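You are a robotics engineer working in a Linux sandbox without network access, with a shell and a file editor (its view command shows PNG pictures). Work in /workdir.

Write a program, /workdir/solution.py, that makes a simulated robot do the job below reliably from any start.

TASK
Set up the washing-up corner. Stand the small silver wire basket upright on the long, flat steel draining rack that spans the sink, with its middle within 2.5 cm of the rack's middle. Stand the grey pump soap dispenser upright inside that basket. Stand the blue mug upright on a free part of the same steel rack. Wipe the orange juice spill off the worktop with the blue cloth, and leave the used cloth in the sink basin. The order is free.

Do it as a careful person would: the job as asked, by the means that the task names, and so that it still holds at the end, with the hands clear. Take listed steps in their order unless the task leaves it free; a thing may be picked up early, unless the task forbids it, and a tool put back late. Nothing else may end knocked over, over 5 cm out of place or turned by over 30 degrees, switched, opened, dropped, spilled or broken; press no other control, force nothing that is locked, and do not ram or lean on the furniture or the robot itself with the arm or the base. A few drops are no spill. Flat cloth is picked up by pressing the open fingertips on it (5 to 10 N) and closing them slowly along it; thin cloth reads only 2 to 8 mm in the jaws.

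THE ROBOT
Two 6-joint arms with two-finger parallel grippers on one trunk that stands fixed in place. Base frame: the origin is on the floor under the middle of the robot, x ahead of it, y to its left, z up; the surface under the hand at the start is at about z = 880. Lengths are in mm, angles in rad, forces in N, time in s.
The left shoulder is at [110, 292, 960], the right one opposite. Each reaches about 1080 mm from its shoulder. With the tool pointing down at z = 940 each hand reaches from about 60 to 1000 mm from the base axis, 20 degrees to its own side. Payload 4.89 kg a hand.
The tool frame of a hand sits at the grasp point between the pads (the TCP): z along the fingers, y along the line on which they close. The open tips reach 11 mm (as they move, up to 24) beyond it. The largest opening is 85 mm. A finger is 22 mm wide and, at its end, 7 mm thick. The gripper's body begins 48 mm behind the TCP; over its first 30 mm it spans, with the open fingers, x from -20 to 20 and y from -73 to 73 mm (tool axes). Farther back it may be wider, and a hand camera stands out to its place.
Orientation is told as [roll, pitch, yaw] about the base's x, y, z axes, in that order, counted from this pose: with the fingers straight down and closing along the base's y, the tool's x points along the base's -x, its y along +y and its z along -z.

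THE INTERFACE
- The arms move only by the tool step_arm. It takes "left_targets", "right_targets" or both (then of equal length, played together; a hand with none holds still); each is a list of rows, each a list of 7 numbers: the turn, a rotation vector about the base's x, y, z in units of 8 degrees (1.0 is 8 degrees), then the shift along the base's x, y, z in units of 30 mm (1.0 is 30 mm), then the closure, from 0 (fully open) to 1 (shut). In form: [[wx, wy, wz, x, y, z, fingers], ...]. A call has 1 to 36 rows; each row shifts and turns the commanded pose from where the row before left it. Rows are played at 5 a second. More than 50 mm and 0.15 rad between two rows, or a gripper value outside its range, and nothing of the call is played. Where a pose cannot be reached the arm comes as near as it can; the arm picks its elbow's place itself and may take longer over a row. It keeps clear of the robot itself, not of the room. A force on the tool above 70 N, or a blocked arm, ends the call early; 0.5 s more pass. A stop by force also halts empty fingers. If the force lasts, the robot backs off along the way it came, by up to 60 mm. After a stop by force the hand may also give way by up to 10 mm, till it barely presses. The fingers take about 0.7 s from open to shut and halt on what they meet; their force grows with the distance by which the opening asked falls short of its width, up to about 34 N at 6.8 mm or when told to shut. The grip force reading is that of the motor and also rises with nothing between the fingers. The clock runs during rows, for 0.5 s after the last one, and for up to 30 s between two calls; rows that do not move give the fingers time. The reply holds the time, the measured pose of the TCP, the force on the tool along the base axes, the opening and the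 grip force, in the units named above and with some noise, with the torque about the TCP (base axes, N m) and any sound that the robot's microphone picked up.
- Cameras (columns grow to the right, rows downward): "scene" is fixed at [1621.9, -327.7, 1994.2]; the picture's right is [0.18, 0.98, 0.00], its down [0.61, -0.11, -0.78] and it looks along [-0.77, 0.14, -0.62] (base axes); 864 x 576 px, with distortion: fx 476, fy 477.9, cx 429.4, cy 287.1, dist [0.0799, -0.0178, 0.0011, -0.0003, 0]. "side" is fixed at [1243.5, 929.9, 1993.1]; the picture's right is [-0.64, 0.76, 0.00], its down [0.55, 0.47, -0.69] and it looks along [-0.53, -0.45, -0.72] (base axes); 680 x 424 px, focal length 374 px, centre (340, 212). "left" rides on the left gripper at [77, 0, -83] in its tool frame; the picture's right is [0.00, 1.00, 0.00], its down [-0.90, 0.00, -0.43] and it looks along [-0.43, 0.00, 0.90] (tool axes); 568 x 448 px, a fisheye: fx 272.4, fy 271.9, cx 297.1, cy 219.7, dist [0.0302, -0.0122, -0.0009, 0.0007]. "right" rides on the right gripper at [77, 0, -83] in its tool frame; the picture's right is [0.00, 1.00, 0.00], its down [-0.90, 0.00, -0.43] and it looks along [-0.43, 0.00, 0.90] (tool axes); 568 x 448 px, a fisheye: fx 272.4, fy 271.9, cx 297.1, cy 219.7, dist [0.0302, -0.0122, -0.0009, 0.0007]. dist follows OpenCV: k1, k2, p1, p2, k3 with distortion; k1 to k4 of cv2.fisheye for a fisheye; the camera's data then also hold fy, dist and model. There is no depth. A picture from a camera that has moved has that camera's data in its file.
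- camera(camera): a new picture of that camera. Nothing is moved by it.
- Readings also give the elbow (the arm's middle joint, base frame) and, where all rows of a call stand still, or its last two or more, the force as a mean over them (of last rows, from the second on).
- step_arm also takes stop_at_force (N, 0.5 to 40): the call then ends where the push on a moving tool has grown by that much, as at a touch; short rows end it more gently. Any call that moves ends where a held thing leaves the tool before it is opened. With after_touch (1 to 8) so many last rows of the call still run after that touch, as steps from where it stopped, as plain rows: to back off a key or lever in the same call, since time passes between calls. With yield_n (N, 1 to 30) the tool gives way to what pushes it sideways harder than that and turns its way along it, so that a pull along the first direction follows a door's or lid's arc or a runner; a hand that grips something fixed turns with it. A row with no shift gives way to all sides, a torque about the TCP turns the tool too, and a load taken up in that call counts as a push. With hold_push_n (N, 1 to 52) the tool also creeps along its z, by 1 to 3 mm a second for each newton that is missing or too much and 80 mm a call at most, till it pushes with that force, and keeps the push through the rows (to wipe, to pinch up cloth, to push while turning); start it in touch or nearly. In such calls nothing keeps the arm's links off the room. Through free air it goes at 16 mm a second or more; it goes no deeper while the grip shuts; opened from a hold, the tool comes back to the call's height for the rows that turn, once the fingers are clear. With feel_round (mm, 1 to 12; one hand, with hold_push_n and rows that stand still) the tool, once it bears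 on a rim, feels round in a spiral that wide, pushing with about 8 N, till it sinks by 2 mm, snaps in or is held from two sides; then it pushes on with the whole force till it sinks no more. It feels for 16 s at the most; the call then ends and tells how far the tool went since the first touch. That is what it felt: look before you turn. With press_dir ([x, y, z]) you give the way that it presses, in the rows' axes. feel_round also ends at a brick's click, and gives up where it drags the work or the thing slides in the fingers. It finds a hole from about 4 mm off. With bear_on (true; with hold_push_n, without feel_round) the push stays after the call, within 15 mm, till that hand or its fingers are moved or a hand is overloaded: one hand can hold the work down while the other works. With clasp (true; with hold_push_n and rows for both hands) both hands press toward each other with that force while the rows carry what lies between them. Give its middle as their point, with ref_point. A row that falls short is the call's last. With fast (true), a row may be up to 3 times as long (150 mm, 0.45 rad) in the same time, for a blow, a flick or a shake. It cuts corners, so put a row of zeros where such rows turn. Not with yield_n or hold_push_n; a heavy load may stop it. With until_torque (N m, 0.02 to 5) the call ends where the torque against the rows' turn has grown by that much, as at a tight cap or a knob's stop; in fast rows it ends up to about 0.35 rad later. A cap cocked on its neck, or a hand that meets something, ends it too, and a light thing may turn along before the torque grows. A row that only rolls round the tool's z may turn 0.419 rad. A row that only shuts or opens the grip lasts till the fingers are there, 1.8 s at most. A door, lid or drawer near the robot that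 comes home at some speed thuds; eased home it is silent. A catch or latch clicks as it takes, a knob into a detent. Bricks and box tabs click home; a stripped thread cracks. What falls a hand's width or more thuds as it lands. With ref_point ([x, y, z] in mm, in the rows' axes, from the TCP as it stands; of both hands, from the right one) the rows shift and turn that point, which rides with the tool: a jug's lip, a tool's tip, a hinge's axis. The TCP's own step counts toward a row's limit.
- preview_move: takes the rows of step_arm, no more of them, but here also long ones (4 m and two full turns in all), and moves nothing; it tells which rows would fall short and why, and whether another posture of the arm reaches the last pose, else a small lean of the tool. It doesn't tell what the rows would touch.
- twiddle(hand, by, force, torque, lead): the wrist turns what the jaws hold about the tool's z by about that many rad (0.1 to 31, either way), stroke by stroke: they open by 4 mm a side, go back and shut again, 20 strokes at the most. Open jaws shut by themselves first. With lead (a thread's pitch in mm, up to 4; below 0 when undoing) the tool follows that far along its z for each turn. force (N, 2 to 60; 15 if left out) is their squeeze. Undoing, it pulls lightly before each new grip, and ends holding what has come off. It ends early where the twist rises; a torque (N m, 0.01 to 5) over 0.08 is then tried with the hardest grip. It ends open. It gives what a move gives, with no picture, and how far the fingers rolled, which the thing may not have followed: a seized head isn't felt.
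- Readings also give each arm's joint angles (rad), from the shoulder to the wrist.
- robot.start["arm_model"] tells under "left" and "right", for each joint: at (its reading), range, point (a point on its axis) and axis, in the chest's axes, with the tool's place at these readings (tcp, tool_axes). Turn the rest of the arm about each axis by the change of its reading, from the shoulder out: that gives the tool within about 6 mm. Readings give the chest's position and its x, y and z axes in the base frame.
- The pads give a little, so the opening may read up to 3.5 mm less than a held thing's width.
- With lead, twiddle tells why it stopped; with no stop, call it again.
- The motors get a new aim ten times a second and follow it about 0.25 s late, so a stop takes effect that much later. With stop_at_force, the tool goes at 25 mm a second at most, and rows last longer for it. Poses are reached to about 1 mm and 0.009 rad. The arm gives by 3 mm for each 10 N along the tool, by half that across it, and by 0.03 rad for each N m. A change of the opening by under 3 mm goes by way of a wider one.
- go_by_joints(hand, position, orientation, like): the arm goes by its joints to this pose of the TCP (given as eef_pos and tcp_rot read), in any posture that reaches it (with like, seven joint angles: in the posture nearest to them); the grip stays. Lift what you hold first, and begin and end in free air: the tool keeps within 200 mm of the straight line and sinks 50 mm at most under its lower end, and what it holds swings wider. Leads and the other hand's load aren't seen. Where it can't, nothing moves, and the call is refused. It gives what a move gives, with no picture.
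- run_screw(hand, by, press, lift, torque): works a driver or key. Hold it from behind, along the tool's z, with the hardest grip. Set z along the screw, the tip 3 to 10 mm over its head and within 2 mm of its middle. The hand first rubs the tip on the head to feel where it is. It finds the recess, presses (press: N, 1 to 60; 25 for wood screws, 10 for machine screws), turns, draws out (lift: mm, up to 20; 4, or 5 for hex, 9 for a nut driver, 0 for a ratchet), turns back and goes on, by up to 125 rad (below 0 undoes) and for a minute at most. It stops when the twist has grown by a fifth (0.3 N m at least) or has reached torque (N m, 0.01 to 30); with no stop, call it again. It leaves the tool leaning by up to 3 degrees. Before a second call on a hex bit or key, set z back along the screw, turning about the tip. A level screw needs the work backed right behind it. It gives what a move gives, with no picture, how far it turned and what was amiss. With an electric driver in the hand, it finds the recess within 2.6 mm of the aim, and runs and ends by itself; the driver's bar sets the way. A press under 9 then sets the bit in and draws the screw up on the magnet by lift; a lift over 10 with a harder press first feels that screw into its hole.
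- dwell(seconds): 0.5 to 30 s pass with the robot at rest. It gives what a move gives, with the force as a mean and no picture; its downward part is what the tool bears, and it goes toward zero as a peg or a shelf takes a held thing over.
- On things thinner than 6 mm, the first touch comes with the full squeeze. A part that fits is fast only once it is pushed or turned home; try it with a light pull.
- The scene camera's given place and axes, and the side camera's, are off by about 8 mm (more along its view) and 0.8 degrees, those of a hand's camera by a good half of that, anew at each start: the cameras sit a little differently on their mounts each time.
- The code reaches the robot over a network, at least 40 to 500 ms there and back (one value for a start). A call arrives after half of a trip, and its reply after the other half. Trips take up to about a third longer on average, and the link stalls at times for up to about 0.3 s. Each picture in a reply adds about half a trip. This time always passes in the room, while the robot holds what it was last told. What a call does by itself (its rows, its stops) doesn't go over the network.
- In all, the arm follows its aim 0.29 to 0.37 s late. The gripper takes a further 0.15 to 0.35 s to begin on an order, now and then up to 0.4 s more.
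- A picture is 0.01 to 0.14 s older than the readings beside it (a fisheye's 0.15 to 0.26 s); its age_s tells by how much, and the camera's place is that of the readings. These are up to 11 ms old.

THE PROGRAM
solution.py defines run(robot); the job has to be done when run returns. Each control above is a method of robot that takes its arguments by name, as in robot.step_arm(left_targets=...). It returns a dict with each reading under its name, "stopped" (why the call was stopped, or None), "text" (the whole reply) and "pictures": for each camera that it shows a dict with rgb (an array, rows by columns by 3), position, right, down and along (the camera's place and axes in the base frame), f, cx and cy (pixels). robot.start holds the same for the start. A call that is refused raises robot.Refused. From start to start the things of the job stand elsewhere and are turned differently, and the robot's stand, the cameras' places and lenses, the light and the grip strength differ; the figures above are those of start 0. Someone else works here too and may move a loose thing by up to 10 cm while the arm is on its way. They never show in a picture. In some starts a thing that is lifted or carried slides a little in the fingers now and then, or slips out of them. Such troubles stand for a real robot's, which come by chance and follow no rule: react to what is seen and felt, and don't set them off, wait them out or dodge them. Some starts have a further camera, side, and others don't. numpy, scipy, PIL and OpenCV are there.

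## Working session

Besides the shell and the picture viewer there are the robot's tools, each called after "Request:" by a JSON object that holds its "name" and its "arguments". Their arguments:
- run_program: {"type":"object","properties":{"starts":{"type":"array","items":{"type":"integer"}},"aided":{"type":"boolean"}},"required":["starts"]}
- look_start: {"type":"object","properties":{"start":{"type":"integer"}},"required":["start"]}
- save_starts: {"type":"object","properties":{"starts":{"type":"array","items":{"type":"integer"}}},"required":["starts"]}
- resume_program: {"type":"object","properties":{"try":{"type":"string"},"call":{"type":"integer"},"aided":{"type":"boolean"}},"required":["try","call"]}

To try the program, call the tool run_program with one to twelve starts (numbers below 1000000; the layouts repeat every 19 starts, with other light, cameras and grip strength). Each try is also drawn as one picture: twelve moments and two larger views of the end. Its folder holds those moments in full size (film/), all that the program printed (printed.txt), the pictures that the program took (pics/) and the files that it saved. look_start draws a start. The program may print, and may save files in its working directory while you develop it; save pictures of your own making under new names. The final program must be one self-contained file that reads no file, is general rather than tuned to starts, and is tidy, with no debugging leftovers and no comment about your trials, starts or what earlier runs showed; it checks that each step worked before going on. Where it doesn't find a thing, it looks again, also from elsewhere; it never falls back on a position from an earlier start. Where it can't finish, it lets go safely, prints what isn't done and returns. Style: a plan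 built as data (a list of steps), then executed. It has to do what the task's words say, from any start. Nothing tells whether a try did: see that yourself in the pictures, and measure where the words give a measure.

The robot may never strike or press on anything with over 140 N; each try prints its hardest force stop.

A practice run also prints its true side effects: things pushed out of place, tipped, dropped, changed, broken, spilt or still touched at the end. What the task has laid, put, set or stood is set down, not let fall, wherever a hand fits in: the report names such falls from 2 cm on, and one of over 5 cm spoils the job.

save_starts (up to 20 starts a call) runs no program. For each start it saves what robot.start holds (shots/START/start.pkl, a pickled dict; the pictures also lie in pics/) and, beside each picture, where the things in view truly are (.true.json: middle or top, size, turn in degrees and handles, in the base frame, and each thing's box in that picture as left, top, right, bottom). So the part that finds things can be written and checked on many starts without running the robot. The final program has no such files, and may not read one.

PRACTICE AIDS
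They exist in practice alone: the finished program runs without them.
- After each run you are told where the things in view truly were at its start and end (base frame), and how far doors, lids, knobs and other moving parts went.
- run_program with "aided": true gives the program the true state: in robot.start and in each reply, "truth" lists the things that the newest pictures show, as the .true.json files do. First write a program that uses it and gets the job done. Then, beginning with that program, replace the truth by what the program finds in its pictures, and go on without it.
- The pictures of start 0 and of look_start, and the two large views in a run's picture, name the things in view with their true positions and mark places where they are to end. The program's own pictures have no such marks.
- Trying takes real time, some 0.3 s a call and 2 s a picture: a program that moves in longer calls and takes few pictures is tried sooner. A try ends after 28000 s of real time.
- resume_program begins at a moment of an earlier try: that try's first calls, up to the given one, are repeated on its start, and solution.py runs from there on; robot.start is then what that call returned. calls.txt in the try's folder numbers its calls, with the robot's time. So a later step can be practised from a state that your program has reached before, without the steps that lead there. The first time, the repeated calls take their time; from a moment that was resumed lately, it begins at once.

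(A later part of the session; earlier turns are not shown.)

```bash
cd /workdir && ls && ls src dev runs && wc -l src/*.py && cat dev/build.sh && cat dev/hook.py
```

```text
dev
pics
runs
shots
solution.py
src
start0
v
dev:
base.py
build.sh
cal.py
cam.py
hook.py
lib.py
mont.py
pl.sh
q4.npy
t1.py
t10.py
t11.py
t12.py
t2.py
t3.py
t4.py
t5.py
t6.py
t7.py
t8.py
t9.py
tab.py

runs:
002_start4
003_start1
004_start1
005_start12
005_start15
005_start2
005_start3
005_start9

src:
1_head.py
2_view.py
3_models.py
4_calib.py
5_arm.py
6_scene.py
7_skills.py
8_plan.py
  112 src/1_head.py
  163 src/2_view.py
  225 src/3_models.py
   67 src/4_calib.py
  113 src/5_arm.py
  122 src/6_scene.py
  240 src/7_skills.py
  123 src/8_plan.py
 1165 total
#!/bin/bash
# build.sh            -> final solution;  build.sh "0,1,2,3" -> with the dev hook and these steps
cd /workdir; cat src/*.py > solution.py
if [ -n "$1" ]; then cat dev/hook.py >> solution.py; echo "_STEPS = ($1,)" >> solution.py; fi
python -c "import solution"; rm -rf __pycache__; wc -l solution.py


# ======================================================= DEV HOOK
import pickle as _pk, time as _tm, traceback as _tb
np.set_printoptions(precision=1, suppress=True, linewidth=200)
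_LOG = []; _T = {}; _now = [0.0]; _F = []
def _log(*a):
    if not _F: _F.append(open('log.txt', 'w'))
    print(f'[{len(_LOG)} t{_now[0]:.0f}]', *a, file=_F[0], flush=True)
class _Rec:
    def __init__(s, r): s._r = r; s.start = r.start; s.Refused = r.Refused
    def __getattr__(s, n):
        f = getattr(s._r, n)
        def call(**k):
            o = f(**k); _LOG.append((n, k, o)); _now[0] = o.get('time') or _now[0]
            for t in o.get('truth') or []: _T[t['name']] = t
            if n == 'step_arm':
                extra = [l for l in o['text'].split('\n') if not l.startswith(('left_', 'right_', 'chest', 'time', 'left j', 'right j'))]
                if extra: _log('   TEXT', str(extra)[:230], o['left_eef_pos'], o['left_contact_force'])
            return o
        return call
def _true(th):
    n = {RACK: 'wire draining rack', BASKET: 'wire sponge basket', DISPENSER: 'soap dispenser', MUG: 'mug'}[th]; t = _T.get(n)
    if t is None: return None
    if th is RACK: return shift(*t['top']) @ turn('z', t['yaw'] + 90)
    if th is BASKET: return shift(*t['top']) @ turn('z', t['yaw']) @ shift(-35, 0, -4)
    if th is DISPENSER: return shift(*t['centre']) @ turn('z', t['yaw'] - 90) @ shift(0, 0, -79)
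    return shift(*t['centre']) @ turn('z', t['yaw']) @ shift(-19, 0, -47)
def _sp(p, th=None):
    if p is None: return 'None'
    s = f'{place_of(p)} y{yaw_of(p):.0f} t{tilt_of(p):.1f}'
    q = _true(th) if th else None
    return s + (f' ERR {place_of(p) - place_of(q)} {(yaw_of(p) - yaw_of(q) + 180) % 360 - 180:.0f}' if q is not None else '')
def _wrap(owner, name, after=None, before=None):
    f = getattr(owner, name) if owner else globals()[name]
    def g(*a, **k):
        if before: before(*a, **k)
        try: r = f(*a, **k)
        except Setback as e:
            if not getattr(e, 'logged', 0): _log('SETBACK', name, e); e.logged = 1
            raise
        if after: after(r, *a, **k)
        return r
    if owner: setattr(owner, name, g)
    else: globals()[name] = g
_wrap(None, 'best_fit', lambda r, th, v, *a: _log('  fit', th.name, len(v), _sp(r, th), '' if r is None else f'{support(th.body, v, r):.2f}'))
_wrap(None, 'orient', lambda r, th, *a: _log('  orient', _sp(r, th)) if th is not RACK else 0)
_wrap(None, 'fit_in_hand', lambda r, th, v, e: _log('  hand', th.name, _sp(r, th), f'{support(th.body, [v], r):.2f}', np.array(gap(r, e)), 'w', v.opening))
_wrap(None, 'widest_patch', lambda r, v, c, *a: _log('  patch', c, len(v), r.middle, round(r.radius), len(r.cells) * 9))
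_wrap(Scene, 'survey', lambda r, s: _log('survey done; tall', len(s.tall), s.tall.mean(0) if len(s.tall) else '', 'mount', place_of(s.arm.mount)))
_wrap(Scene, 'confirm'); _wrap(Scene, 'locate')
_wrap(Carrier, 'choose_grasp', lambda r, s, th: _log('grasp', th.name, _sp(s.scene.poses[th] @ r), 'clear', round(clearance(hand_balls(th.opening), [s.scene.poses[th] @ r], s.scene.columns(th)))))
_wrap(Carrier, 'route', lambda r, s, *a: _log('route', [_sp(p) for p in r]))
_wrap(Carrier, 'lower', lambda r, s, g: _log('lower', r, 'dz', round(s.arm.pose[2, 3] - g[2, 3], 1), s.arm.reply['left_contact_force']))
for _n in ('pick', 'place', 'put_back', 'stand_where_it_hangs', 'release'): _wrap(Carrier, _n, None, lambda s, *a, n=_n: _log(n))
for _n in ('pick', 'wipe', 'lay_down'): _wrap(Wiper, _n, None, lambda s, *a, n=_n: _log('cloth', n))
_wrap(Wiper, 'has_cloth', lambda r, s: _log('has_cloth', r, s.arm.opening))
_wrap(Arm, 'load', lambda r, s: _log('load', r))
_wrap(Arm, 'grip', lambda r, s, o: _log('  grip', o, s.opening))
for _c in (Survey, Stand, Wipe, Stow): _wrap(_c, 'holds', lambda r, s, j: _log('HOLDS', s.text, r))
_run = run; _plan = make_plan
def make_plan(): return [s for i, s in enumerate(_plan()) if i in _STEPS]
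def run(robot):
    t0 = _tm.time(); c0 = _tm.process_time()
    try: _run(_Rec(robot))
    except BaseException:
        _log(_tb.format_exc()); raise
    finally:
        _log('END real', round(_tm.time() - t0), 'cpu', round(_tm.process_time() - c0), 'pics', sum(n == 'camera' for n, _, _ in _LOG))
        if not getattr(robot, 'replay', 0): _pk.dump((robot.start, _LOG), open('calls.pk', 'wb'))
```

```bash
cd /workdir && cat src/1_head.py src/2_view.py src/3_models.py
```

```text
"""Set up the washing-up corner: basket on the rack, soap dispenser in the basket,
mug on the rack, spill wiped off, cloth in the sink.

The left arm does the work. Rigid things are found by fitting line models to the
pictures of its hand camera, the cloth and the spill by their colour.
Lengths are in mm and angles in degrees. A pose is a 4 x 4 matrix, in the base frame
unless another is named.
"""
from dataclasses import dataclass
from functools import cached_property
from itertools import combinations, product

import cv2
import numpy as np
from scipy import ndimage
from scipy.optimize import least_squares
from scipy.spatial.transform import Rotation

WORKTOP = 880.0
RACK_FLOOR = WORKTOP - 31
CARRY_HEIGHT = WORKTOP + 80       # of the foot of a carried thing
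SAFE_HEIGHT = WORKTOP + 310       # of the hand, over all that stands on the worktop
WORK_AREA = ((240, -380), (1050, 760))
ATTEMPTS = 5

UP = np.array([0.0, 0.0, 1.0])
FINGERS_DOWN = np.diag([-1.0, 1.0, -1.0, 1.0])
BLURS = (4, 3, 2, 2, 1.5, 1, 1, 1, 0.7, 0.7)


class Setback(Exception):
    """Something went wrong that another attempt may mend."""


# ---------------------------------------------------------------- geometry

def shift(x=0.0, y=0.0, z=0.0):
    pose = np.eye(4)
    pose[:3, 3] = x, y, z
    return pose


def turn(axis, degrees):
    pose = np.eye(4)
    pose[:3, :3] = Rotation.from_euler(axis, degrees, degrees=True).as_matrix()
    return pose


def nudges(steps):
    """Poses from rows of a shift and a rotation vector."""
    steps = np.atleast_2d(steps)
    poses = np.tile(np.eye(4), (len(steps), 1, 1))
    poses[:, :3, :3] = Rotation.from_rotvec(steps[:, 3:], degrees=True).as_matrix()
    poses[:, :3, 3] = steps[:, :3]
    return poses


def inv(pose):
    return np.linalg.inv(pose)


def place_of(pose):
    return pose[:3, 3]


def apply(pose, points):
    """The points in the outer frame of one pose, or of each of several."""
    offset = pose[:, None, :3, 3] if pose.ndim > 2 else pose[:3, 3]
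    return np.asarray(points, float) @ np.swapaxes(pose[..., :3, :3], -1, -2) + offset


def yaw_of(pose):
    return np.degrees(np.arctan2(-pose[0, 1], pose[1, 1]))


def tilt_of(pose):
    return np.degrees(np.arccos(np.clip(pose[2, 2], -1, 1)))


def rotation_between(start, end):
    return Rotation.from_matrix(end[:3, :3] @ start[:3, :3].T).as_rotvec(degrees=True)


def gap(a, b):
    """Distance and angle between two poses."""
    return np.linalg.norm(place_of(a) - place_of(b)), np.linalg.norm(rotation_between(a, b))


def between(start, end, pace):
    """Poses on the straight way to `end`, at most `pace` apart; the yaw never passes through 180."""
    spin = yaw_of(end) - yaw_of(start)
    tip = rotation_between(start, turn('z', -spin) @ end)
    count = int(max(gap(start, end)[0] / pace, (abs(spin) + np.linalg.norm(tip)) / (0.17 * pace))) + 1
    poses = []
    for part in np.arange(1, count + 1) / count:
        pose = turn('z', part * spin) @ nudges([0, 0, 0, *(part * tip)])[0] @ start
        pose[:3, 3] = (1 - part) * place_of(start) + part * place_of(end)
        poses.append(pose)
    return poses


def at_height(pose, z):
    return shift(z=z - pose[2, 3]) @ pose


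def around(place, reach):
    return np.asarray(place[:2]) - reach, np.asarray(place[:2]) + reach


def hand_pose(place, yaw=0.0, lean=0.0):
    """Fingers down, leaning so that they point away from the camera's side of the hand."""
    return shift(*place) @ turn('z', yaw) @ turn('y', -lean) @ FINGERS_DOWN


# ---------------------------------------------------------------- pictures

class View:
    """One picture of the hand camera and the pose of the hand that took it."""

    def __init__(self, picture, hand, opening, mount):
        self.picture, self.rgb = picture, np.ascontiguousarray(picture['rgb'])
        self.focal = np.array([picture['f'], picture['fy']])
        self.centre = np.array([picture['cx'], picture['cy']])
        self.dist = np.asarray(picture['dist'], float)
        self.hand, self.opening, self.mount = hand, opening, mount
        self.fields = {}

    @property
    def camera(self):
        return self.hand @ self.mount

    def bend(self, angle):
        a2, k = angle * angle, self.dist
        return 1 + a2 * (k[0] + a2 * (k[1] + a2 * (k[2] + a2 * k[3])))

    def project(self, points, pose=np.eye(4)):
        c = apply(inv(self.camera) @ pose, points)
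        r = np.hypot(c[..., 0], c[..., 1]) + 1e-9
        angle = np.minimum(np.arctan2(r, c[..., 2]), 1.5)
        return c[..., :2] * (angle * self.bend(angle) / r)[..., None] * self.focal + self.centre

    def ray(self, pixel):
        """The unit ray through a pixel, in the camera's own axes."""
        xy = (pixel - self.centre) / self.focal
        bent = angle = np.linalg.norm(xy) + 1e-9
        for _ in range(6):
            angle = bent / self.bend(angle)
        return np.r_[xy * np.sin(angle) / bent, np.cos(angle)]

    @staticmethod
    def sample(image, pixels):
        grid = pixels.reshape(-1, pixels.shape[-2], 2).astype(np.float32)
        return cv2.remap(image, grid, None, cv2.INTER_LINEAR).reshape(pixels.shape[:-1] + image.shape[2:])

    def cover(self, mask, points, pose):
        cv2.fillConvexPoly(mask, cv2.convexHull(self.project(points, pose).astype(np.int32)), 0)

    @cached_property
    def clear(self):
        """1 where the picture shows the room, 0 on the gripper and outside the lens."""
        mask = np.zeros(self.rgb.shape[:2], np.float32)
        cv2.circle(mask, tuple(int(c) for c in self.centre), int(1.1 * self.focal[0]), 1, -1)
        for part in gripper_parts(self.opening):
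            self.cover(mask, part, self.hand)
        return cv2.erode(mask, np.ones((7, 7)), borderValue=0)

    def with_mask(self, mask):
        other = View(self.picture, self.hand, self.opening, self.mount)
        other.clear = mask
        return other

    def without(self, thing, pose):
        """This view with a thing blanked out."""
        mask = np.ones_like(self.clear)
        self.cover(mask, thing.points, pose)
        return self.with_mask(self.clear * cv2.erode(mask, np.ones((9, 9))))

    def lines(self, blur):
        """The doubled direction of the edge at each pixel, of a length up to 1."""
        if blur not in self.fields:
            self.fields[blur] = cv2.GaussianBlur(edge_field(self.rgb) * self.clear[..., None], (0, 0), blur)
        return self.fields[blur]

    @cached_property
    def balanced(self):
        """Red, green and blue, scaled so that the pale worktop is 1 in each."""
        rgb = cv2.GaussianBlur(self.rgb.astype(np.float32), (0, 0), 0.8)
        seen = rgb[self.clear > 0]
        level = np.percentile(seen.mean(1), 70)
        seen = seen[seen.max(1) < 250]
        pale = seen[seen.mean(1) >= np.percentile(seen.mean(1), 60)]
        cast = np.median(pale / pale.mean(1, keepdims=True), 0)
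        return np.moveaxis(rgb / (level * cast).astype(np.float32), -1, 0)

    @cached_property
    def blue(self):
        r, g, b = self.balanced
        return np.clip(((b - r) / (b + 0.1) - 0.1) / 0.1, 0, 1) * (b > g - 0.01) * self.clear

    @cached_property
    def orange(self):
        r, g, b = self.balanced
        hue = (g - b) / np.maximum(r - b, 1e-3)
        return np.clip(((r - b) / (r + 0.1) - 0.15) / 0.1, 0, 1) * (hue > 0.25) * (hue < 0.8) * self.clear

    @cached_property
    def pale(self):
        r, _, b = self.balanced
        return (r > 0.5) * (np.abs(r - b) < 0.12) * self.clear


def gripper_parts(opening):
    """Corner points of the gripper's convex parts, in the tool frame."""
    def slab(depth, outline):
        return np.array([(x, y, z) for y, z in outline for x in (-depth, depth)], float)

    y = opening / 2
    tip = np.sqrt(57.0 ** 2 - (y - 5) ** 2) - 33.4
    finger = slab(10, [(y, tip), (y + 8.5, tip), (y + 14, tip - 20), (y + 14, tip - 40), (y, tip - 40)])
    knuckle = slab(19.5, [(y + 3, tip - 43), (y + 13, tip - 41), (y + 32, tip - 54), (y + 33, tip - 70),
                          (60, -62), (42, -90), (5, -84)])
    palm = slab(32, [(-29, -63), (29, -63), (40, -100), (-40, -100)])
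    return [part * (1, side, 1) for part in (finger, knuckle) for side in (1, -1)] + [palm]


def edge_field(rgb):
    image = cv2.GaussianBlur(rgb.astype(np.float32), (0, 0), 0.7)
    gx, gy = (cv2.Sobel(image, cv2.CV_32F, *order) / 8 for order in ((1, 0), (0, 1)))
    xx, yy, xy = (gx * gx).mean(2), (gy * gy).mean(2), (gx * gy).mean(2)
    grain = 1.0 + 0.012 * image.mean(2)
    scale = (np.sqrt(xx + yy) + 2 * grain) * np.sqrt(xx + yy + grain ** 2)
    return np.dstack([yy - xx, -2 * xy]) / scale[..., None]


class Map:
    """A level grid over an area; rows run along y and columns along x."""

    def __init__(self, area, cell):
        self.low, self.cell = np.asarray(area[0], float), cell
        self.x, self.y = np.meshgrid(*(np.arange(area[0][i], area[1][i], cell) for i in (0, 1)))

    def pixels(self, view, z):
        return view.project(np.dstack([self.x, self.y, np.full(self.x.shape, z)]))

    def place(self, column_row):
        return self.low + self.cell * np.asarray(column_row, float)

    def places(self, mask):
        return np.column_stack([self.x[mask], self.y[mask]])

    def share(self, views, colour, z):
        """How much of this colour the views that see a cell show there."""
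        total, seen = 0.0, 0.0
        for view in views:
            pixels = self.pixels(view, z)
            total, seen = total + view.sample(getattr(view, colour), pixels), seen + view.sample(view.clear, pixels)
        return total / np.maximum(seen, min(2, len(views)))


@dataclass
class Patch:
    """A level patch of colour: its cells, and the middle and radius of the widest circle in it."""
    cells: np.ndarray
    middle: np.ndarray
    radius: float


def widest_patch(views, colour, area, z):
    grid = Map(area, 3.0)
    mask = ndimage.binary_closing(grid.share(views, colour, z) > 0.7, iterations=2)
    depth = ndimage.distance_transform_edt(mask)
    deepest = np.unravel_index(ndimage.gaussian_filter(depth, 2).argmax(), depth.shape)
    labels = ndimage.label(mask)[0]
    return Patch(grid.places(mask & (labels == labels[deepest])), np.r_[grid.place(deepest[::-1]), z],
                 grid.cell * depth[deepest])


# ---------------------------------------------------------------- the things

def edge(path, faces=((0, 0, 0), (0, 0, 0)), spacing=6.0):
    """Samples along a path: point, step, and the normals of the two faces that show it (0: a wire)."""
    path = np.asarray(path, float)
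    run = np.r_[0, np.cumsum(np.linalg.norm(np.diff(path, axis=0), axis=1))]
    stops = np.linspace(0, run[-1], max(2, round(run[-1] / spacing)) + 1)
    marks = np.column_stack([np.interp(stops, run, axis) for axis in path.T])
    return np.concatenate([((marks[1:] + marks[:-1]) / 2)[:, None], np.diff(marks, axis=0)[:, None],
                           np.tile(faces, (len(marks) - 1, 1, 1))], 1)


def ring(half_x, half_y, radius, z, face=0, spacing=6.0):
    """A level rounded rectangle: a wire (face 0), or the border of a top (1) or bottom (-1) face."""
    path = [(sx * (half_x - radius) + radius * np.cos(a), sy * (half_y - radius) + radius * np.sin(a), z)
            for k, (sx, sy) in enumerate([(1, 1), (-1, 1), (-1, -1), (1, -1)])
            for a in np.radians(np.linspace(90 * k, 90 * k + 90, 10))]
    samples = edge(path + path[:1], spacing=spacing)
    samples[:, 2], samples[:, 3] = abs(face) * np.cross(samples[:, 1], UP), face * UP
    return samples


def circle(radius, z, face):
    return ring(radius, radius, radius, z, face, spacing=4.0)


class Lines:
    """Edges, wires and the sides of upright cylinders (radius, bottom, top)."""

    def __init__(self, *edges, cylinders=()):
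        self.samples, self.cylinders = np.concatenate(edges), cylinders
        self.points = self.samples[:, 0]

    def seen_from(self, eye):
        """Points and steps of the lines that an eye at this place sees."""
        facing = np.einsum('nkj,nj->nk', self.samples[:, 2:], eye - self.points).max(1) >= 0
        lines, distance = [self.samples[facing]], np.hypot(*eye[:2])
        for (radius, bottom, top), side in product(self.cylinders, (-1, 1)):
            if distance > radius:
                a = np.arctan2(eye[1], eye[0]) + side * np.arccos(radius / distance)
                lines.append(edge([(radius * np.cos(a), radius * np.sin(a), z) for z in (bottom, top)]))
        lines = np.concatenate(lines)
        return lines[:, 0], lines[:, 1]


@dataclass(eq=False)
class Thing:
    """A rigid thing, described in a frame at the middle of its foot."""
    name: str
    body: Lines
    period: int                   # the turn after which the body looks the same
    least_support: float
    mark: Lines = None            # the part that tells how it is turned
    blue_wall: Lines = None       # where it must look blue
    grasps: tuple = ()            # a pose of the hand and its cost
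    opening: float = 85.0         # of the fingers on their way in and out
    standoffs: tuple = (70,)      # where on that way the hand stops to look
    widths: tuple = (0, 0)        # what the fingers read while they hold it
    play: float = 0.0             # how far it can wobble across the pads
    weight: float = 0.0           # N

    @cached_property
    def points(self):
        return np.concatenate([part.points for part in (self.body, self.mark) if part])


RACK = Thing(
    'draining rack', period=180, least_support=0.2,
    body=Lines(ring(257.5, 83.5, 35, 28, spacing=10),
               *(edge([(x, -half, z), (x, half, z)], spacing=5)
                 for end, half, z in ((283, 80, 36), (257.5, 48, 28)) for x in (-end, end)),
               *(edge([(-150, y, 1), (150, y, 1)], spacing=20) for y in 19.1 * np.arange(-2.5, 3))))

BASKET = Thing(
    'wire basket', period=180, least_support=0.16,
    body=Lines(ring(72.5, 38.5, 15, 87), ring(70, 38, 15, 66.5), ring(67.5, 35, 15, 25),
               *(edge([(-70, y, 82), (-65, y, 14), (-57, y, 1), (57, y, 1), (65, y, 14), (70, y, 82)])
                 for y in (-19.5, 0, 19.5)),
               *(edge([(x, -36, 82), (x, -33, 14), (x, -27, 1), (x, 27, 1), (x, 33, 14), (x, 36, 82)])
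                 for x in (-39, 0, 39))),
    mark=Lines(*(edge([(x, 41, z), (x, 50, z)], spacing=2) for x, z in ((38, 87), (38, 24), (-50, 87), (-50, 30)))),
    grasps=tuple((hand_pose((x, y, 72), yaw), abs(x) + 0.1 * yaw + 5 * (y < 0))
                 for x, y, yaw in product((0, -19, 19), (36.5, -36.5), (0, 180))),
    opening=38, widths=(2, 10), play=1.5, weight=0.9)

DISPENSER = Thing(
    'soap dispenser', period=90, least_support=0.25,
    body=Lines(ring(29, 29, 4, 138.5, 1), ring(28.5, 28.5, 4, 0, -1), circle(16, 161, 1), circle(13, 200, 1),
               *(edge([(28.3 * x, 28.3 * y, 3), (28.3 * x, 28.3 * y, 135)], [(x, 0, 0), (0, y, 0)])
                 for x, y in product((-1, 1), repeat=2)),
               cylinders=[(16, 143, 160)]),
    mark=Lines(*(edge([(16, y, 197), (44, y, 192)], spacing=2) for y in (-3, 3))),
    grasps=tuple((turn('z', yaw) @ hand_pose((-10, 0, 117), lean=45), 0) for yaw in (0, 90, -90)),
    standoffs=(165, 90), widths=(52, 64), weight=2.4)

MUG = Thing(
    'mug', period=5, least_support=0.3,
    body=Lines(circle(39, 94, 1), circle(35.5, 94.5, 1), circle(38, 0, -1), cylinders=[(38.5, 4, 92)]),
    mark=Lines(edge([(50, 0, 78), (64, 0, 72), (72, 0, 58), (71, 0, 42), (62, 0, 29), (50, 0, 23)], spacing=3)),
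    blue_wall=Lines(circle(36, 20, -1), circle(36, 45, -1)),
    grasps=tuple((hand_pose((0, 0, 64), yaw + back, lean), 0.15 * abs(yaw) + lean)
                 for yaw, back, lean in product(range(-48, 49, 12), (0, 180), (0, 15, 30))),
    widths=(72, 82), weight=3.0)

OPEN_FINGERS = Lines(*(
    edge(np.multiply(path, (1, side, 1)), spacing=1.5) for side in (-1, 1) for path in (
        [(-9.9, 42.5, -26), (-9.9, 42.5, 9.5), (8.9, 42.5, 9.5)],
        [(8.9, 45.5, 9.5), (8.9, 51, 9.5), (8.9, 51, -26), (8.9, 45.5, -26), (8.9, 45.5, 9.5)])))


# ---------------------------------------------------------------- fitting line models

def tally(lines, views, poses, blur):
    """For each pose, in pixels: the edge found along the lines, the lines in view, and all lines."""
    found, seen, total = 0.0, 0.0, 0.0
    for view in views:
        points, steps = lines.seen_from(apply(inv(poses[0]), place_of(view.camera)))
        pixels = view.project(points, poses)
        dx, dy = np.moveaxis(10 * (view.project(points + steps / 10, poses) - pixels), -1, 0)
        field, length = view.sample(view.lines(blur), pixels), np.hypot(dx, dy) + 1e-6
        found = found + ((field[..., 0] * (dx * dx - dy * dy) + field[..., 1] * 2 * dx * dy) / length).sum(1)
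        seen, total = seen + (length * view.sample(view.clear, pixels)).sum(1), total + length.sum(1)
    return found, seen, total


def merit(lines, views, poses, blur):
    """Lines on an edge count for a pose, bare ones against it, hidden ones not at all."""
    found, seen, _ = tally(lines, views, poses, blur)
    return found - 0.14 / np.sqrt(blur) * seen


def support(lines, views, pose):
    """How well the pictures' edges run along the lines in view, from 0 to 1."""
    found, seen, total = np.ravel(tally(lines, views, pose[None], BLURS[-1]))
    return found / (0.8 * seen + 0.2 * total)


def refine(lines, views, pose, spread, frame=np.eye(4), blurs=BLURS):
    """The best pose near this one; `spread` gives the freedom to shift and turn in the thing's `frame`."""
    random, count = np.random.default_rng(0), 20 * np.count_nonzero(spread) + 10
    for blur, scale in zip(blurs, np.geomspace(1, 0.04, len(blurs))):
        steps = random.normal(size=(count, 6)) * spread * scale * random.uniform(0.3, 1.2, (count, 1))
        steps[0] = 0
        poses = pose @ frame @ nudges(steps) @ inv(frame)
        pose = poses[merit(lines, views, poses, blur).argmax()]
    return pose


def candidates(thing, views, area, floor, count=8):
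    """The upright poses on this floor at which the thing's level lines match best."""
    points, steps = thing.body.points, thing.body.samples[:, 1]
    margin = np.linalg.norm(points[:, :2], axis=1).max() + 10
    padded = np.subtract(area[0], margin), np.add(area[1], margin)
    fine, grid = Map(padded, 2.0), Map(padded, 4.0)
    size = int(margin / grid.cell)
    yaws = np.arange(0, thing.period, min(10, 800 / margin))
    scores = np.zeros((len(yaws),) + grid.x.shape, np.float32)
    level, layers = np.abs(steps[:, 2]) < 0.01, np.round(points[:, 2] / 14)
    for layer in np.unique(layers[level]):
        chosen = level & (layers == layer)
        field, seen = 0.0, 0.0
        for view in views:
            pixels = fine.pixels(view, floor + points[chosen, 2].mean())
            clear = view.sample(view.clear, pixels)[..., None]
            field, seen = field + edge_field(view.sample(view.rgb, pixels)) * clear, seen + clear
        field = cv2.GaussianBlur(field / np.maximum(seen, min(2, len(views))), (0, 0), 1.5)[::2, ::2]
        for score, spin in zip(scores, np.exp(1j * np.radians(yaws))):
            spots, ways = spin * (points[chosen] @ (1, 1j, 0)), spin * (steps[chosen] @ (1, 1j, 0))
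            cells = np.round(spots / grid.cell) + size * (1 + 1j)
            kernel = np.zeros((2 * size + 1,) * 2, np.complex64)
            np.add.at(kernel, (cells.imag.astype(int), cells.real.astype(int)), (ways / np.abs(ways)) ** 2)
            for channel, part in enumerate((kernel.real, kernel.imag)):
                score += cv2.filter2D(field[..., channel], -1, part, borderType=cv2.BORDER_CONSTANT)
    scores *= np.pad(np.ones(np.subtract(grid.x.shape, 2 * size), np.float32), size)
    peaks = np.argwhere((scores == ndimage.maximum_filter(scores, (3, 5, 5), mode='wrap')) & (scores > 0))
    peaks = peaks[np.argsort(-scores[tuple(peaks.T)])[:count]]
    return [shift(*grid.place((u, v)), floor) @ turn('z', yaws[k]) for k, v, u in peaks]


def blueness(lines, views, pose):
    """The share of blue on those of the lines that are in view; a half if none are."""
    blue, seen = 0.5, 1.0
    for view in views:
        points, _ = lines.seen_from(apply(inv(pose), place_of(view.camera)))
        if len(points):
            pixels = view.project(points, pose)
            blue, seen = blue + view.sample(view.blue, pixels).sum(), seen + view.sample(view.clear, pixels).sum()
    return blue / seen


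def best_fit(thing, views, poses, believed=None):
    """The most convincing of these rough poses, refined on its floor, or None; a believed pose wins ties."""
    spin = 0 if thing.period < 10 else min(4, 300 / np.abs(thing.points[:, :2]).max())
    best, best_score = None, 0.0
    for pose, bonus in [(pose, 1.0) for pose in poses] + [(believed, 1.15)] * (believed is not None):
        pose = refine(thing.body, views, pose, (4, 4, 0, 0, 0, spin))
        score = support(thing.body, views, pose)
        if score > thing.least_support and bonus * score > best_score:
            if thing.blue_wall is None or blueness(thing.blue_wall, views, pose) > 0.35:
                best, best_score = pose, bonus * score
    return best


def orient(thing, views, pose):
    """The pose, turned till the thing's mark is where the pictures show it, or else away from the robot."""
    poses = np.array([pose @ turn('z', yaw) for yaw in range(0, 360, thing.period)])
    if thing.mark is None:
        return poses[poses[:, 0, 0].argmax()]
    if thing.blue_wall:
        scores = [blueness(thing.mark, views, turned) for turned in poses]
        return poses[ndimage.gaussian_filter1d(scores, 1.5, mode='wrap').argmax()]
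    return max(poses, key=lambda turned: support(thing.mark, views, turned))


def fit_in_hand(thing, view, expected):
    """The pose of a held thing, which may have slid along the pads or swung between them."""
    pads, play = inv(expected) @ view.hand, thing.play
    steps = np.random.default_rng(0).normal(size=(1500, 6)) * (16, 0, 20, 2 * play, 12, 0)
    steps[0] = 0
    poses = view.hand @ nudges(steps) @ inv(pads)
    starts = [expected, *poses[np.argsort(-merit(thing.body, [view], poses, 5))[:6]]]
    fits = [refine(thing.body, [view], pose, (4, play, 4, play, 3, play), pads) for pose in starts]
    return max(fits, key=lambda pose: merit(thing.body, [view], pose[None], 1)[0] * (1 - sum(gap(pose, expected)) / 500))
```

```bash
cd /workdir && cat src/4_calib.py src/5_arm.py src/6_scene.py
```

```text
# ---------------------------------------------------------------- camera calibration

def mount_by_fingers(view):
    """The camera's pose on the hand, shifted till the open fingers show where they are."""
    whole = [view.with_mask(np.ones_like(view.clear))]
    fits = [refine(OPEN_FINGERS, whole, view.hand @ shift(*offset), (4, 4, 4, 0, 0, 0), blurs=(6, 4) + BLURS)
            for offset in product((-4, 4), repeat=3)]
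    pose = max(fits, key=lambda fit: support(OPEN_FINGERS, whole, fit))
    return inv(pose) @ view.camera if support(OPEN_FINGERS, whole, pose) > 0.5 else view.mount


def mount_by_corners(views):
    """The camera's pose on the hand, turned about the fingers till corners seen in two views meet."""
    pairs, rays = matching_corners(views)
    hands = np.array([view.hand for view in views])

    def turned(angles):
        return nudges([0, 0, 0, *angles])[0] @ views[0].mount

    def misfit(angles):
        cameras = (hands @ turned(angles))[pairs]
        normals = np.cross(*np.einsum('nkij,nkj->kni', cameras[..., :3, :3], rays))
        baselines = cameras[:, 1, :3, 3] - cameras[:, 0, :3, 3]
        return np.r_[(baselines * normals).sum(1) / np.linalg.norm(normals, axis=1), angles]

    best = np.zeros(3)
    for scale in (3.0, 1.0, 0.4) if len(pairs) >= 40 else ():
        best = least_squares(misfit, best, loss='cauchy', f_scale=scale).x
    return turned(best)


def matching_corners(views, patch=8, reach=13):
    """Pairs of views that show the same corner on the worktop, and their rays to it."""
    grid, z, rim = Map(WORK_AREA, 1.3), WORKTOP + 5, patch + reach
    flat, usable, pairs, rays = [], [], [], []
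    for view in views:
        pixels = grid.pixels(view, z)
        flat.append(view.sample(cv2.cvtColor(view.rgb, cv2.COLOR_RGB2GRAY).astype(np.float32), pixels))
        usable.append(cv2.erode((view.sample(view.clear, pixels) > 0.99).astype(np.uint8),
                                np.ones((2 * rim + 3,) * 2), borderValue=0))
    for i, j in combinations(range(len(views)), 2):
        corners = cv2.goodFeaturesToTrack(flat[i], 250, 0.004, 7, mask=usable[i] & usable[j], blockSize=7)
        for u, v in [] if corners is None else corners[:, 0].astype(int):
            peak = sharp_peak(cv2.matchTemplate(flat[j][v - rim:v + rim + 1, u - rim:u + rim + 1],
                                                flat[i][v - patch:v + patch + 1, u - patch:u + patch + 1],
                                                cv2.TM_CCOEFF_NORMED))
            if peak is not None:
                pairs.append((i, j))
                rays.append([view.ray(view.project([*grid.place(cell), z]))
                             for view, cell in ((views[i], (u, v)), (views[j], peak - reach + (u, v)))])
    return np.array(pairs), np.array(rays)


def sharp_peak(fit):
    """Column and row of a high peak that falls off to all sides, else None."""
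    _, best, _, (u, v) = cv2.minMaxLoc(fit)
    if best < 0.85 or not (0 < u < fit.shape[1] - 1 and 0 < v < fit.shape[0] - 1):
        return None
    p = fit[v - 1:v + 2, u - 1:u + 2].astype(float)
    mixed = (p[0, 0] + p[2, 2] - p[0, 2] - p[2, 0]) / 4
    curve = np.array([[p[1, 0] + p[1, 2] - 2 * best, mixed], [mixed, p[0, 1] + p[2, 1] - 2 * best]])
    steep, shallow = np.linalg.eigvalsh(curve)
    if shallow > min(-0.01, 0.15 * steep):
        return None
    return np.array([u, v]) - np.linalg.solve(curve, [(p[1, 2] - p[1, 0]) / 2, (p[2, 1] - p[0, 1]) / 2])


# ---------------------------------------------------------------- the arm

class Arm:
    """One arm, moved to poses; every move starts from the pose that was last read."""

    def __init__(self, robot, side):
        self.robot, self.side, self.closure = robot, side, 0.0
        self.note(robot.start)
        picture = robot.start['pictures'][side]
        camera = shift(*picture['position'])
        camera[:3, :3] = Rotation.from_matrix(np.transpose([picture[k] for k in ('right', 'down', 'along')])).as_matrix()
        self.mount = inv(self.pose) @ camera

    def note(self, reply):
        self.reply = reply
        self.pose = shift(*reply[f'{self.side}_eef_pos'])
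        self.pose[:3, :3] = Rotation.from_euler('xyz', reply[f'{self.side}_tcp_rot']).as_matrix() @ FINGERS_DOWN[:3, :3]
        self.opening = reply[f'{self.side}_grip_width']

    def rows(self, poses):
        """Rows that lead from the present pose through these."""
        return [[*map(float, rotation_between(a, b) / 8), *map(float, (place_of(b) - place_of(a)) / 30), self.closure]
                for a, b in zip([self.pose, *poses], poses)]

    def play(self, rows, **options):
        """Plays the rows; True if a touch that was asked for ended them."""
        for first in range(0, len(rows), 36):
            self.note(self.robot.step_arm(**{f'{self.side}_targets': rows[first:first + 36]}, **options))
            stopped = self.reply['stopped']
            if stopped and 'stop_at_force' in options and 'as much as was asked' in stopped:
                return True
            if stopped:
                raise Setback(stopped)
        return False

    def move(self, pose, pace=45):
        if max(gap(self.pose, pose)) > 0.5:
            self.play(self.rows(between(self.pose, pose, pace) + [pose]))

    def settle(self, pose):
        """Moves there and takes out what error is left."""
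        for _ in range(3):
            if max(gap(self.pose, pose)) > 0.7:
                self.move(pose, 20)
        if max(gap(self.pose, pose)) > 4:
            raise Setback('the hand does not get where it should')

    def feel(self, pose, force, pace=5):
        """Moves slowly; True if it touched something on the way."""
        return self.play(self.rows(between(self.pose, pose, pace)), stop_at_force=force)

    def rise(self):
        self.move(at_height(self.pose, max(self.pose[2, 3], SAFE_HEIGHT)))

    def travel(self, pose):
        """Goes there over the top of everything."""
        self.rise()
        self.move(at_height(pose, max(pose[2, 3], SAFE_HEIGHT)))
        self.move(pose)

    def reaches(self, *poses):
        way = [step for a, b in zip([self.pose, *poses], poses) for step in between(a, b, 400)]
        return 'every row is in reach' in self.robot.preview_move(**{f'{self.side}_targets': self.rows(way)})['text']

    def grip(self, opening):
        self.closure = float(1 - opening / 85)
        self.play(self.rows([self.pose]))

    def pinch(self, force):
        """Shuts the fingers slowly while their tips press on what lies under them."""
        closures = [self.closure] * 3 + [*np.linspace(self.closure, 1, 11)[1:], 1, 1]
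        self.closure = 1.0
        self.play([[0.0] * 6 + [float(closure)] for closure in closures], hold_push_n=force)

    def load(self):
        """The weight that hangs on the hand, in N."""
        self.play(self.rows([self.pose] * 8))
        return -self.reply[f'{self.side}_mean force'][2]

    def look(self):
        picture = self.robot.camera(camera=self.side)['pictures'][self.side]
        return View(picture, self.pose, self.opening, self.mount)

    def viewpoint(self, place, yaw, slant, height=WORKTOP + 420):
        """A pose from which the camera sees this place over the fingers, looking `slant` off the plumb line."""
        back = (height - place[2]) * np.tan(np.radians(slant))
        camera = apply(shift(*place[:2], height) @ turn('z', yaw), (-back, 0, 0))
        pose = hand_pose((0, 0, 0), yaw, slant - 15)
        return shift(*camera - apply(pose, place_of(self.mount))) @ pose


def hand_balls(opening):
    """Centres and radii of balls that hold the hand, in the tool frame."""
    y = opening / 2
    fingers = [(0, side * out, z, radius) for side in (-1, 1)
               for out, z, radius in ((y + 3, 5, 11), (y + 4, -15, 12), (y + 13, -42, 20), (45, -68, 21))]
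    return np.array(fingers + [(0, 0, z, 45) for z in (-105, -145, -190, -240)] + [(45, 0, -115, 28), (80, 0, -100, 28)])


def clearance(balls, poses, columns):
    """The least distance between balls carried through these poses and columns given by their tops."""
    if not len(columns):
        return np.inf
    offsets = apply(np.array(poses), balls[:, :3])[..., None, :] - columns
    offsets[..., 2] = np.maximum(offsets[..., 2], 0)
    return (np.linalg.norm(offsets, axis=-1) - balls[:, 3:]).min()


def crowding(balls, poses, columns):
    """A cost that grows fast as the clearance falls under 35 mm."""
    return max(0.0, 35 - clearance(balls, poses, columns)) ** 2 / 4


# ---------------------------------------------------------------- what is where

class Scene:
    """Where the things were last seen, and the looking that keeps this true."""

    SURVEY = (((440, 520), 0, -15), ((740, 420), 0, -25), ((640, 200), -45, -10),
              ((450, 190), -90, 0), ((480, -30), -90, -25), ((430, -80), 0, -15))
    SURVEY_SHIFTS = ((0, 0), (-70, 90), (60, -70))

    def __init__(self, arm):
        self.arm = arm
        self.poses, self.cloth, self.spill, self.tall = {}, None, None, np.zeros((0, 3))
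        self.surveys = 0

    def missing(self):
        found = {thing.name: thing in self.poses for thing in (RACK, BASKET, DISPENSER, MUG)}
        return [name for name, known in {**found, 'cloth': self.cloth, 'spill': self.spill}.items() if not known]

    def survey(self):
        """Looks over the whole worktop, each time from other places, for whatever is missing."""
        offset, views = self.SURVEY_SHIFTS[self.surveys % len(self.SURVEY_SHIFTS)], []
        self.arm.grip(85)
        for place, yaw, lean in self.SURVEY:
            self.arm.travel(hand_pose((*np.add(place, offset), WORKTOP + 350), yaw, lean))
            views.append(self.arm.look())
        if not self.surveys:
            views = self.remount(views, mount_by_fingers(views[0]))
            views = self.remount(views, mount_by_corners(views))
        self.surveys += 1
        for thing in (RACK, BASKET, DISPENSER, MUG):
            if thing not in self.poses:
                self.search(thing, views, WORK_AREA)
        self.cloth = self.cloth or self.find_cloth(views, WORK_AREA, WORKTOP)
        if self.spill is None:
            patch = widest_patch(views, 'orange', WORK_AREA, WORKTOP)
            self.spill = patch if patch.radius > 15 else None
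        self.tall = self.find_tall(views)

    def remount(self, views, mount):
        self.arm.mount = mount
        return [View(view.picture, view.hand, view.opening, mount) for view in views]

    def floor_at(self, place):
        if RACK not in self.poses:
            return WORKTOP
        return RACK_FLOOR if all(np.abs(apply(inv(self.poses[RACK]), place)[:2]) < (245, 75)) else WORKTOP

    def search(self, thing, views, area, believed=None):
        """Notes where these views show the thing in this area, or forgets it; True if found."""
        if thing is RACK:
            rough = candidates(thing, views, area, RACK_FLOOR)
        else:
            rough = [pose for floor in (WORKTOP, RACK_FLOOR) for pose in candidates(thing, views, area, floor)
                     if self.floor_at(place_of(pose)) == floor]
        pose = best_fit(thing, views, rough, believed)
        if pose is None:
            self.poses.pop(thing, None)
        else:
            self.poses[thing] = orient(thing, views, pose)
        return pose is not None

    def look_at(self, place):
        """Two views of a place from well above and from different sides."""
        views = []
        for options in ([(0, 0), (0, 15), (0, 30), (0, 45)], [(-70, 25), (-45, 35), (-30, 45)]):
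            poses = [self.arm.viewpoint(place, yaw, slant) for yaw, slant in options]
            self.arm.rise()
            self.arm.travel(next((pose for pose in poses if self.arm.reaches(pose)), poses[-1]))
            views.append(self.arm.look())
        return views

    def locate(self, thing, *others):
        """Finds a thing anew, and with the same views some others near it; returns the views."""
        views = self.look_at(place_of(self.poses[thing])) if thing in self.poses else []
        for one in (*others, thing):
            if one in self.poses and views:
                self.search(one, views, around(place_of(self.poses[one]), 140), self.poses[one])
        if any(one not in self.poses for one in (thing, *others)):
            self.survey()
        for one in (thing, *others):
            if one not in self.poses:
                raise Setback(f'the {one.name} is not to be seen')
        return views

    def confirm(self, thing, view):
        """Sharpens a thing's pose with a close view, or finds that it is no longer there."""
        old = self.poses[thing]
        rivals = [] if thing is RACK else candidates(thing, [view], around(place_of(old), 110), old[2, 3], 5)
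        pose = best_fit(thing, [view], rivals, old)
        if pose is None or gap(pose, old)[0] > (20 if thing is RACK else 8):
            raise Setback(f'the {thing.name} is no longer where it was')
        if thing is not RACK:
            self.poses[thing] = min((pose @ turn('z', yaw) for yaw in range(0, 360, thing.period)),
                                    key=lambda turned: gap(turned, old)[1])

    def neighbours(self, thing):
        return [one for one, pose in self.poses.items() if one not in (thing, RACK) and thing in self.poses
                and gap(pose, self.poses[thing])[0] < 200]

    def find_cloth(self, views, area, floor):
        if MUG in self.poses:
            views = [view.without(MUG, self.poses[MUG]) for view in views]
        patch = widest_patch(views, 'blue', area, floor + 14)
        flat = (Map(around(patch.middle, 10), 5.0).share(views, 'blue', floor + 150) < 0.9).any() or len(views) < 3
        return patch if patch.radius > 25 and (flat or patch.radius > 50) else None

    def find_tall(self, views):
        """Columns where something blue stands that is higher than the mug."""
        grid = Map(WORK_AREA, 6.0)
        mask = np.all([grid.share(views, 'blue', WORKTOP + z) > 0.6 for z in (15, 60, 105)], 0)
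        places = grid.places(ndimage.binary_dilation(mask) & ~ndimage.binary_erosion(mask))
        for middle, radius in ([(place_of(self.poses[MUG]), 62)] * (MUG in self.poses) if MUG in self.poses else []) + (
                [(self.cloth.middle, 130)] if self.cloth else []):
            places = places[np.linalg.norm(places - middle[:2], axis=1) > radius]
        return np.column_stack([places, np.full(len(places), WORKTOP + 240)])

    def columns(self, *but):
        """The tops of columns that fill all known things but these."""
        return np.concatenate([self.tall] + [apply(pose, thing.points[::2]) for thing, pose in self.poses.items()
                                             if thing is not RACK and thing not in but])
```

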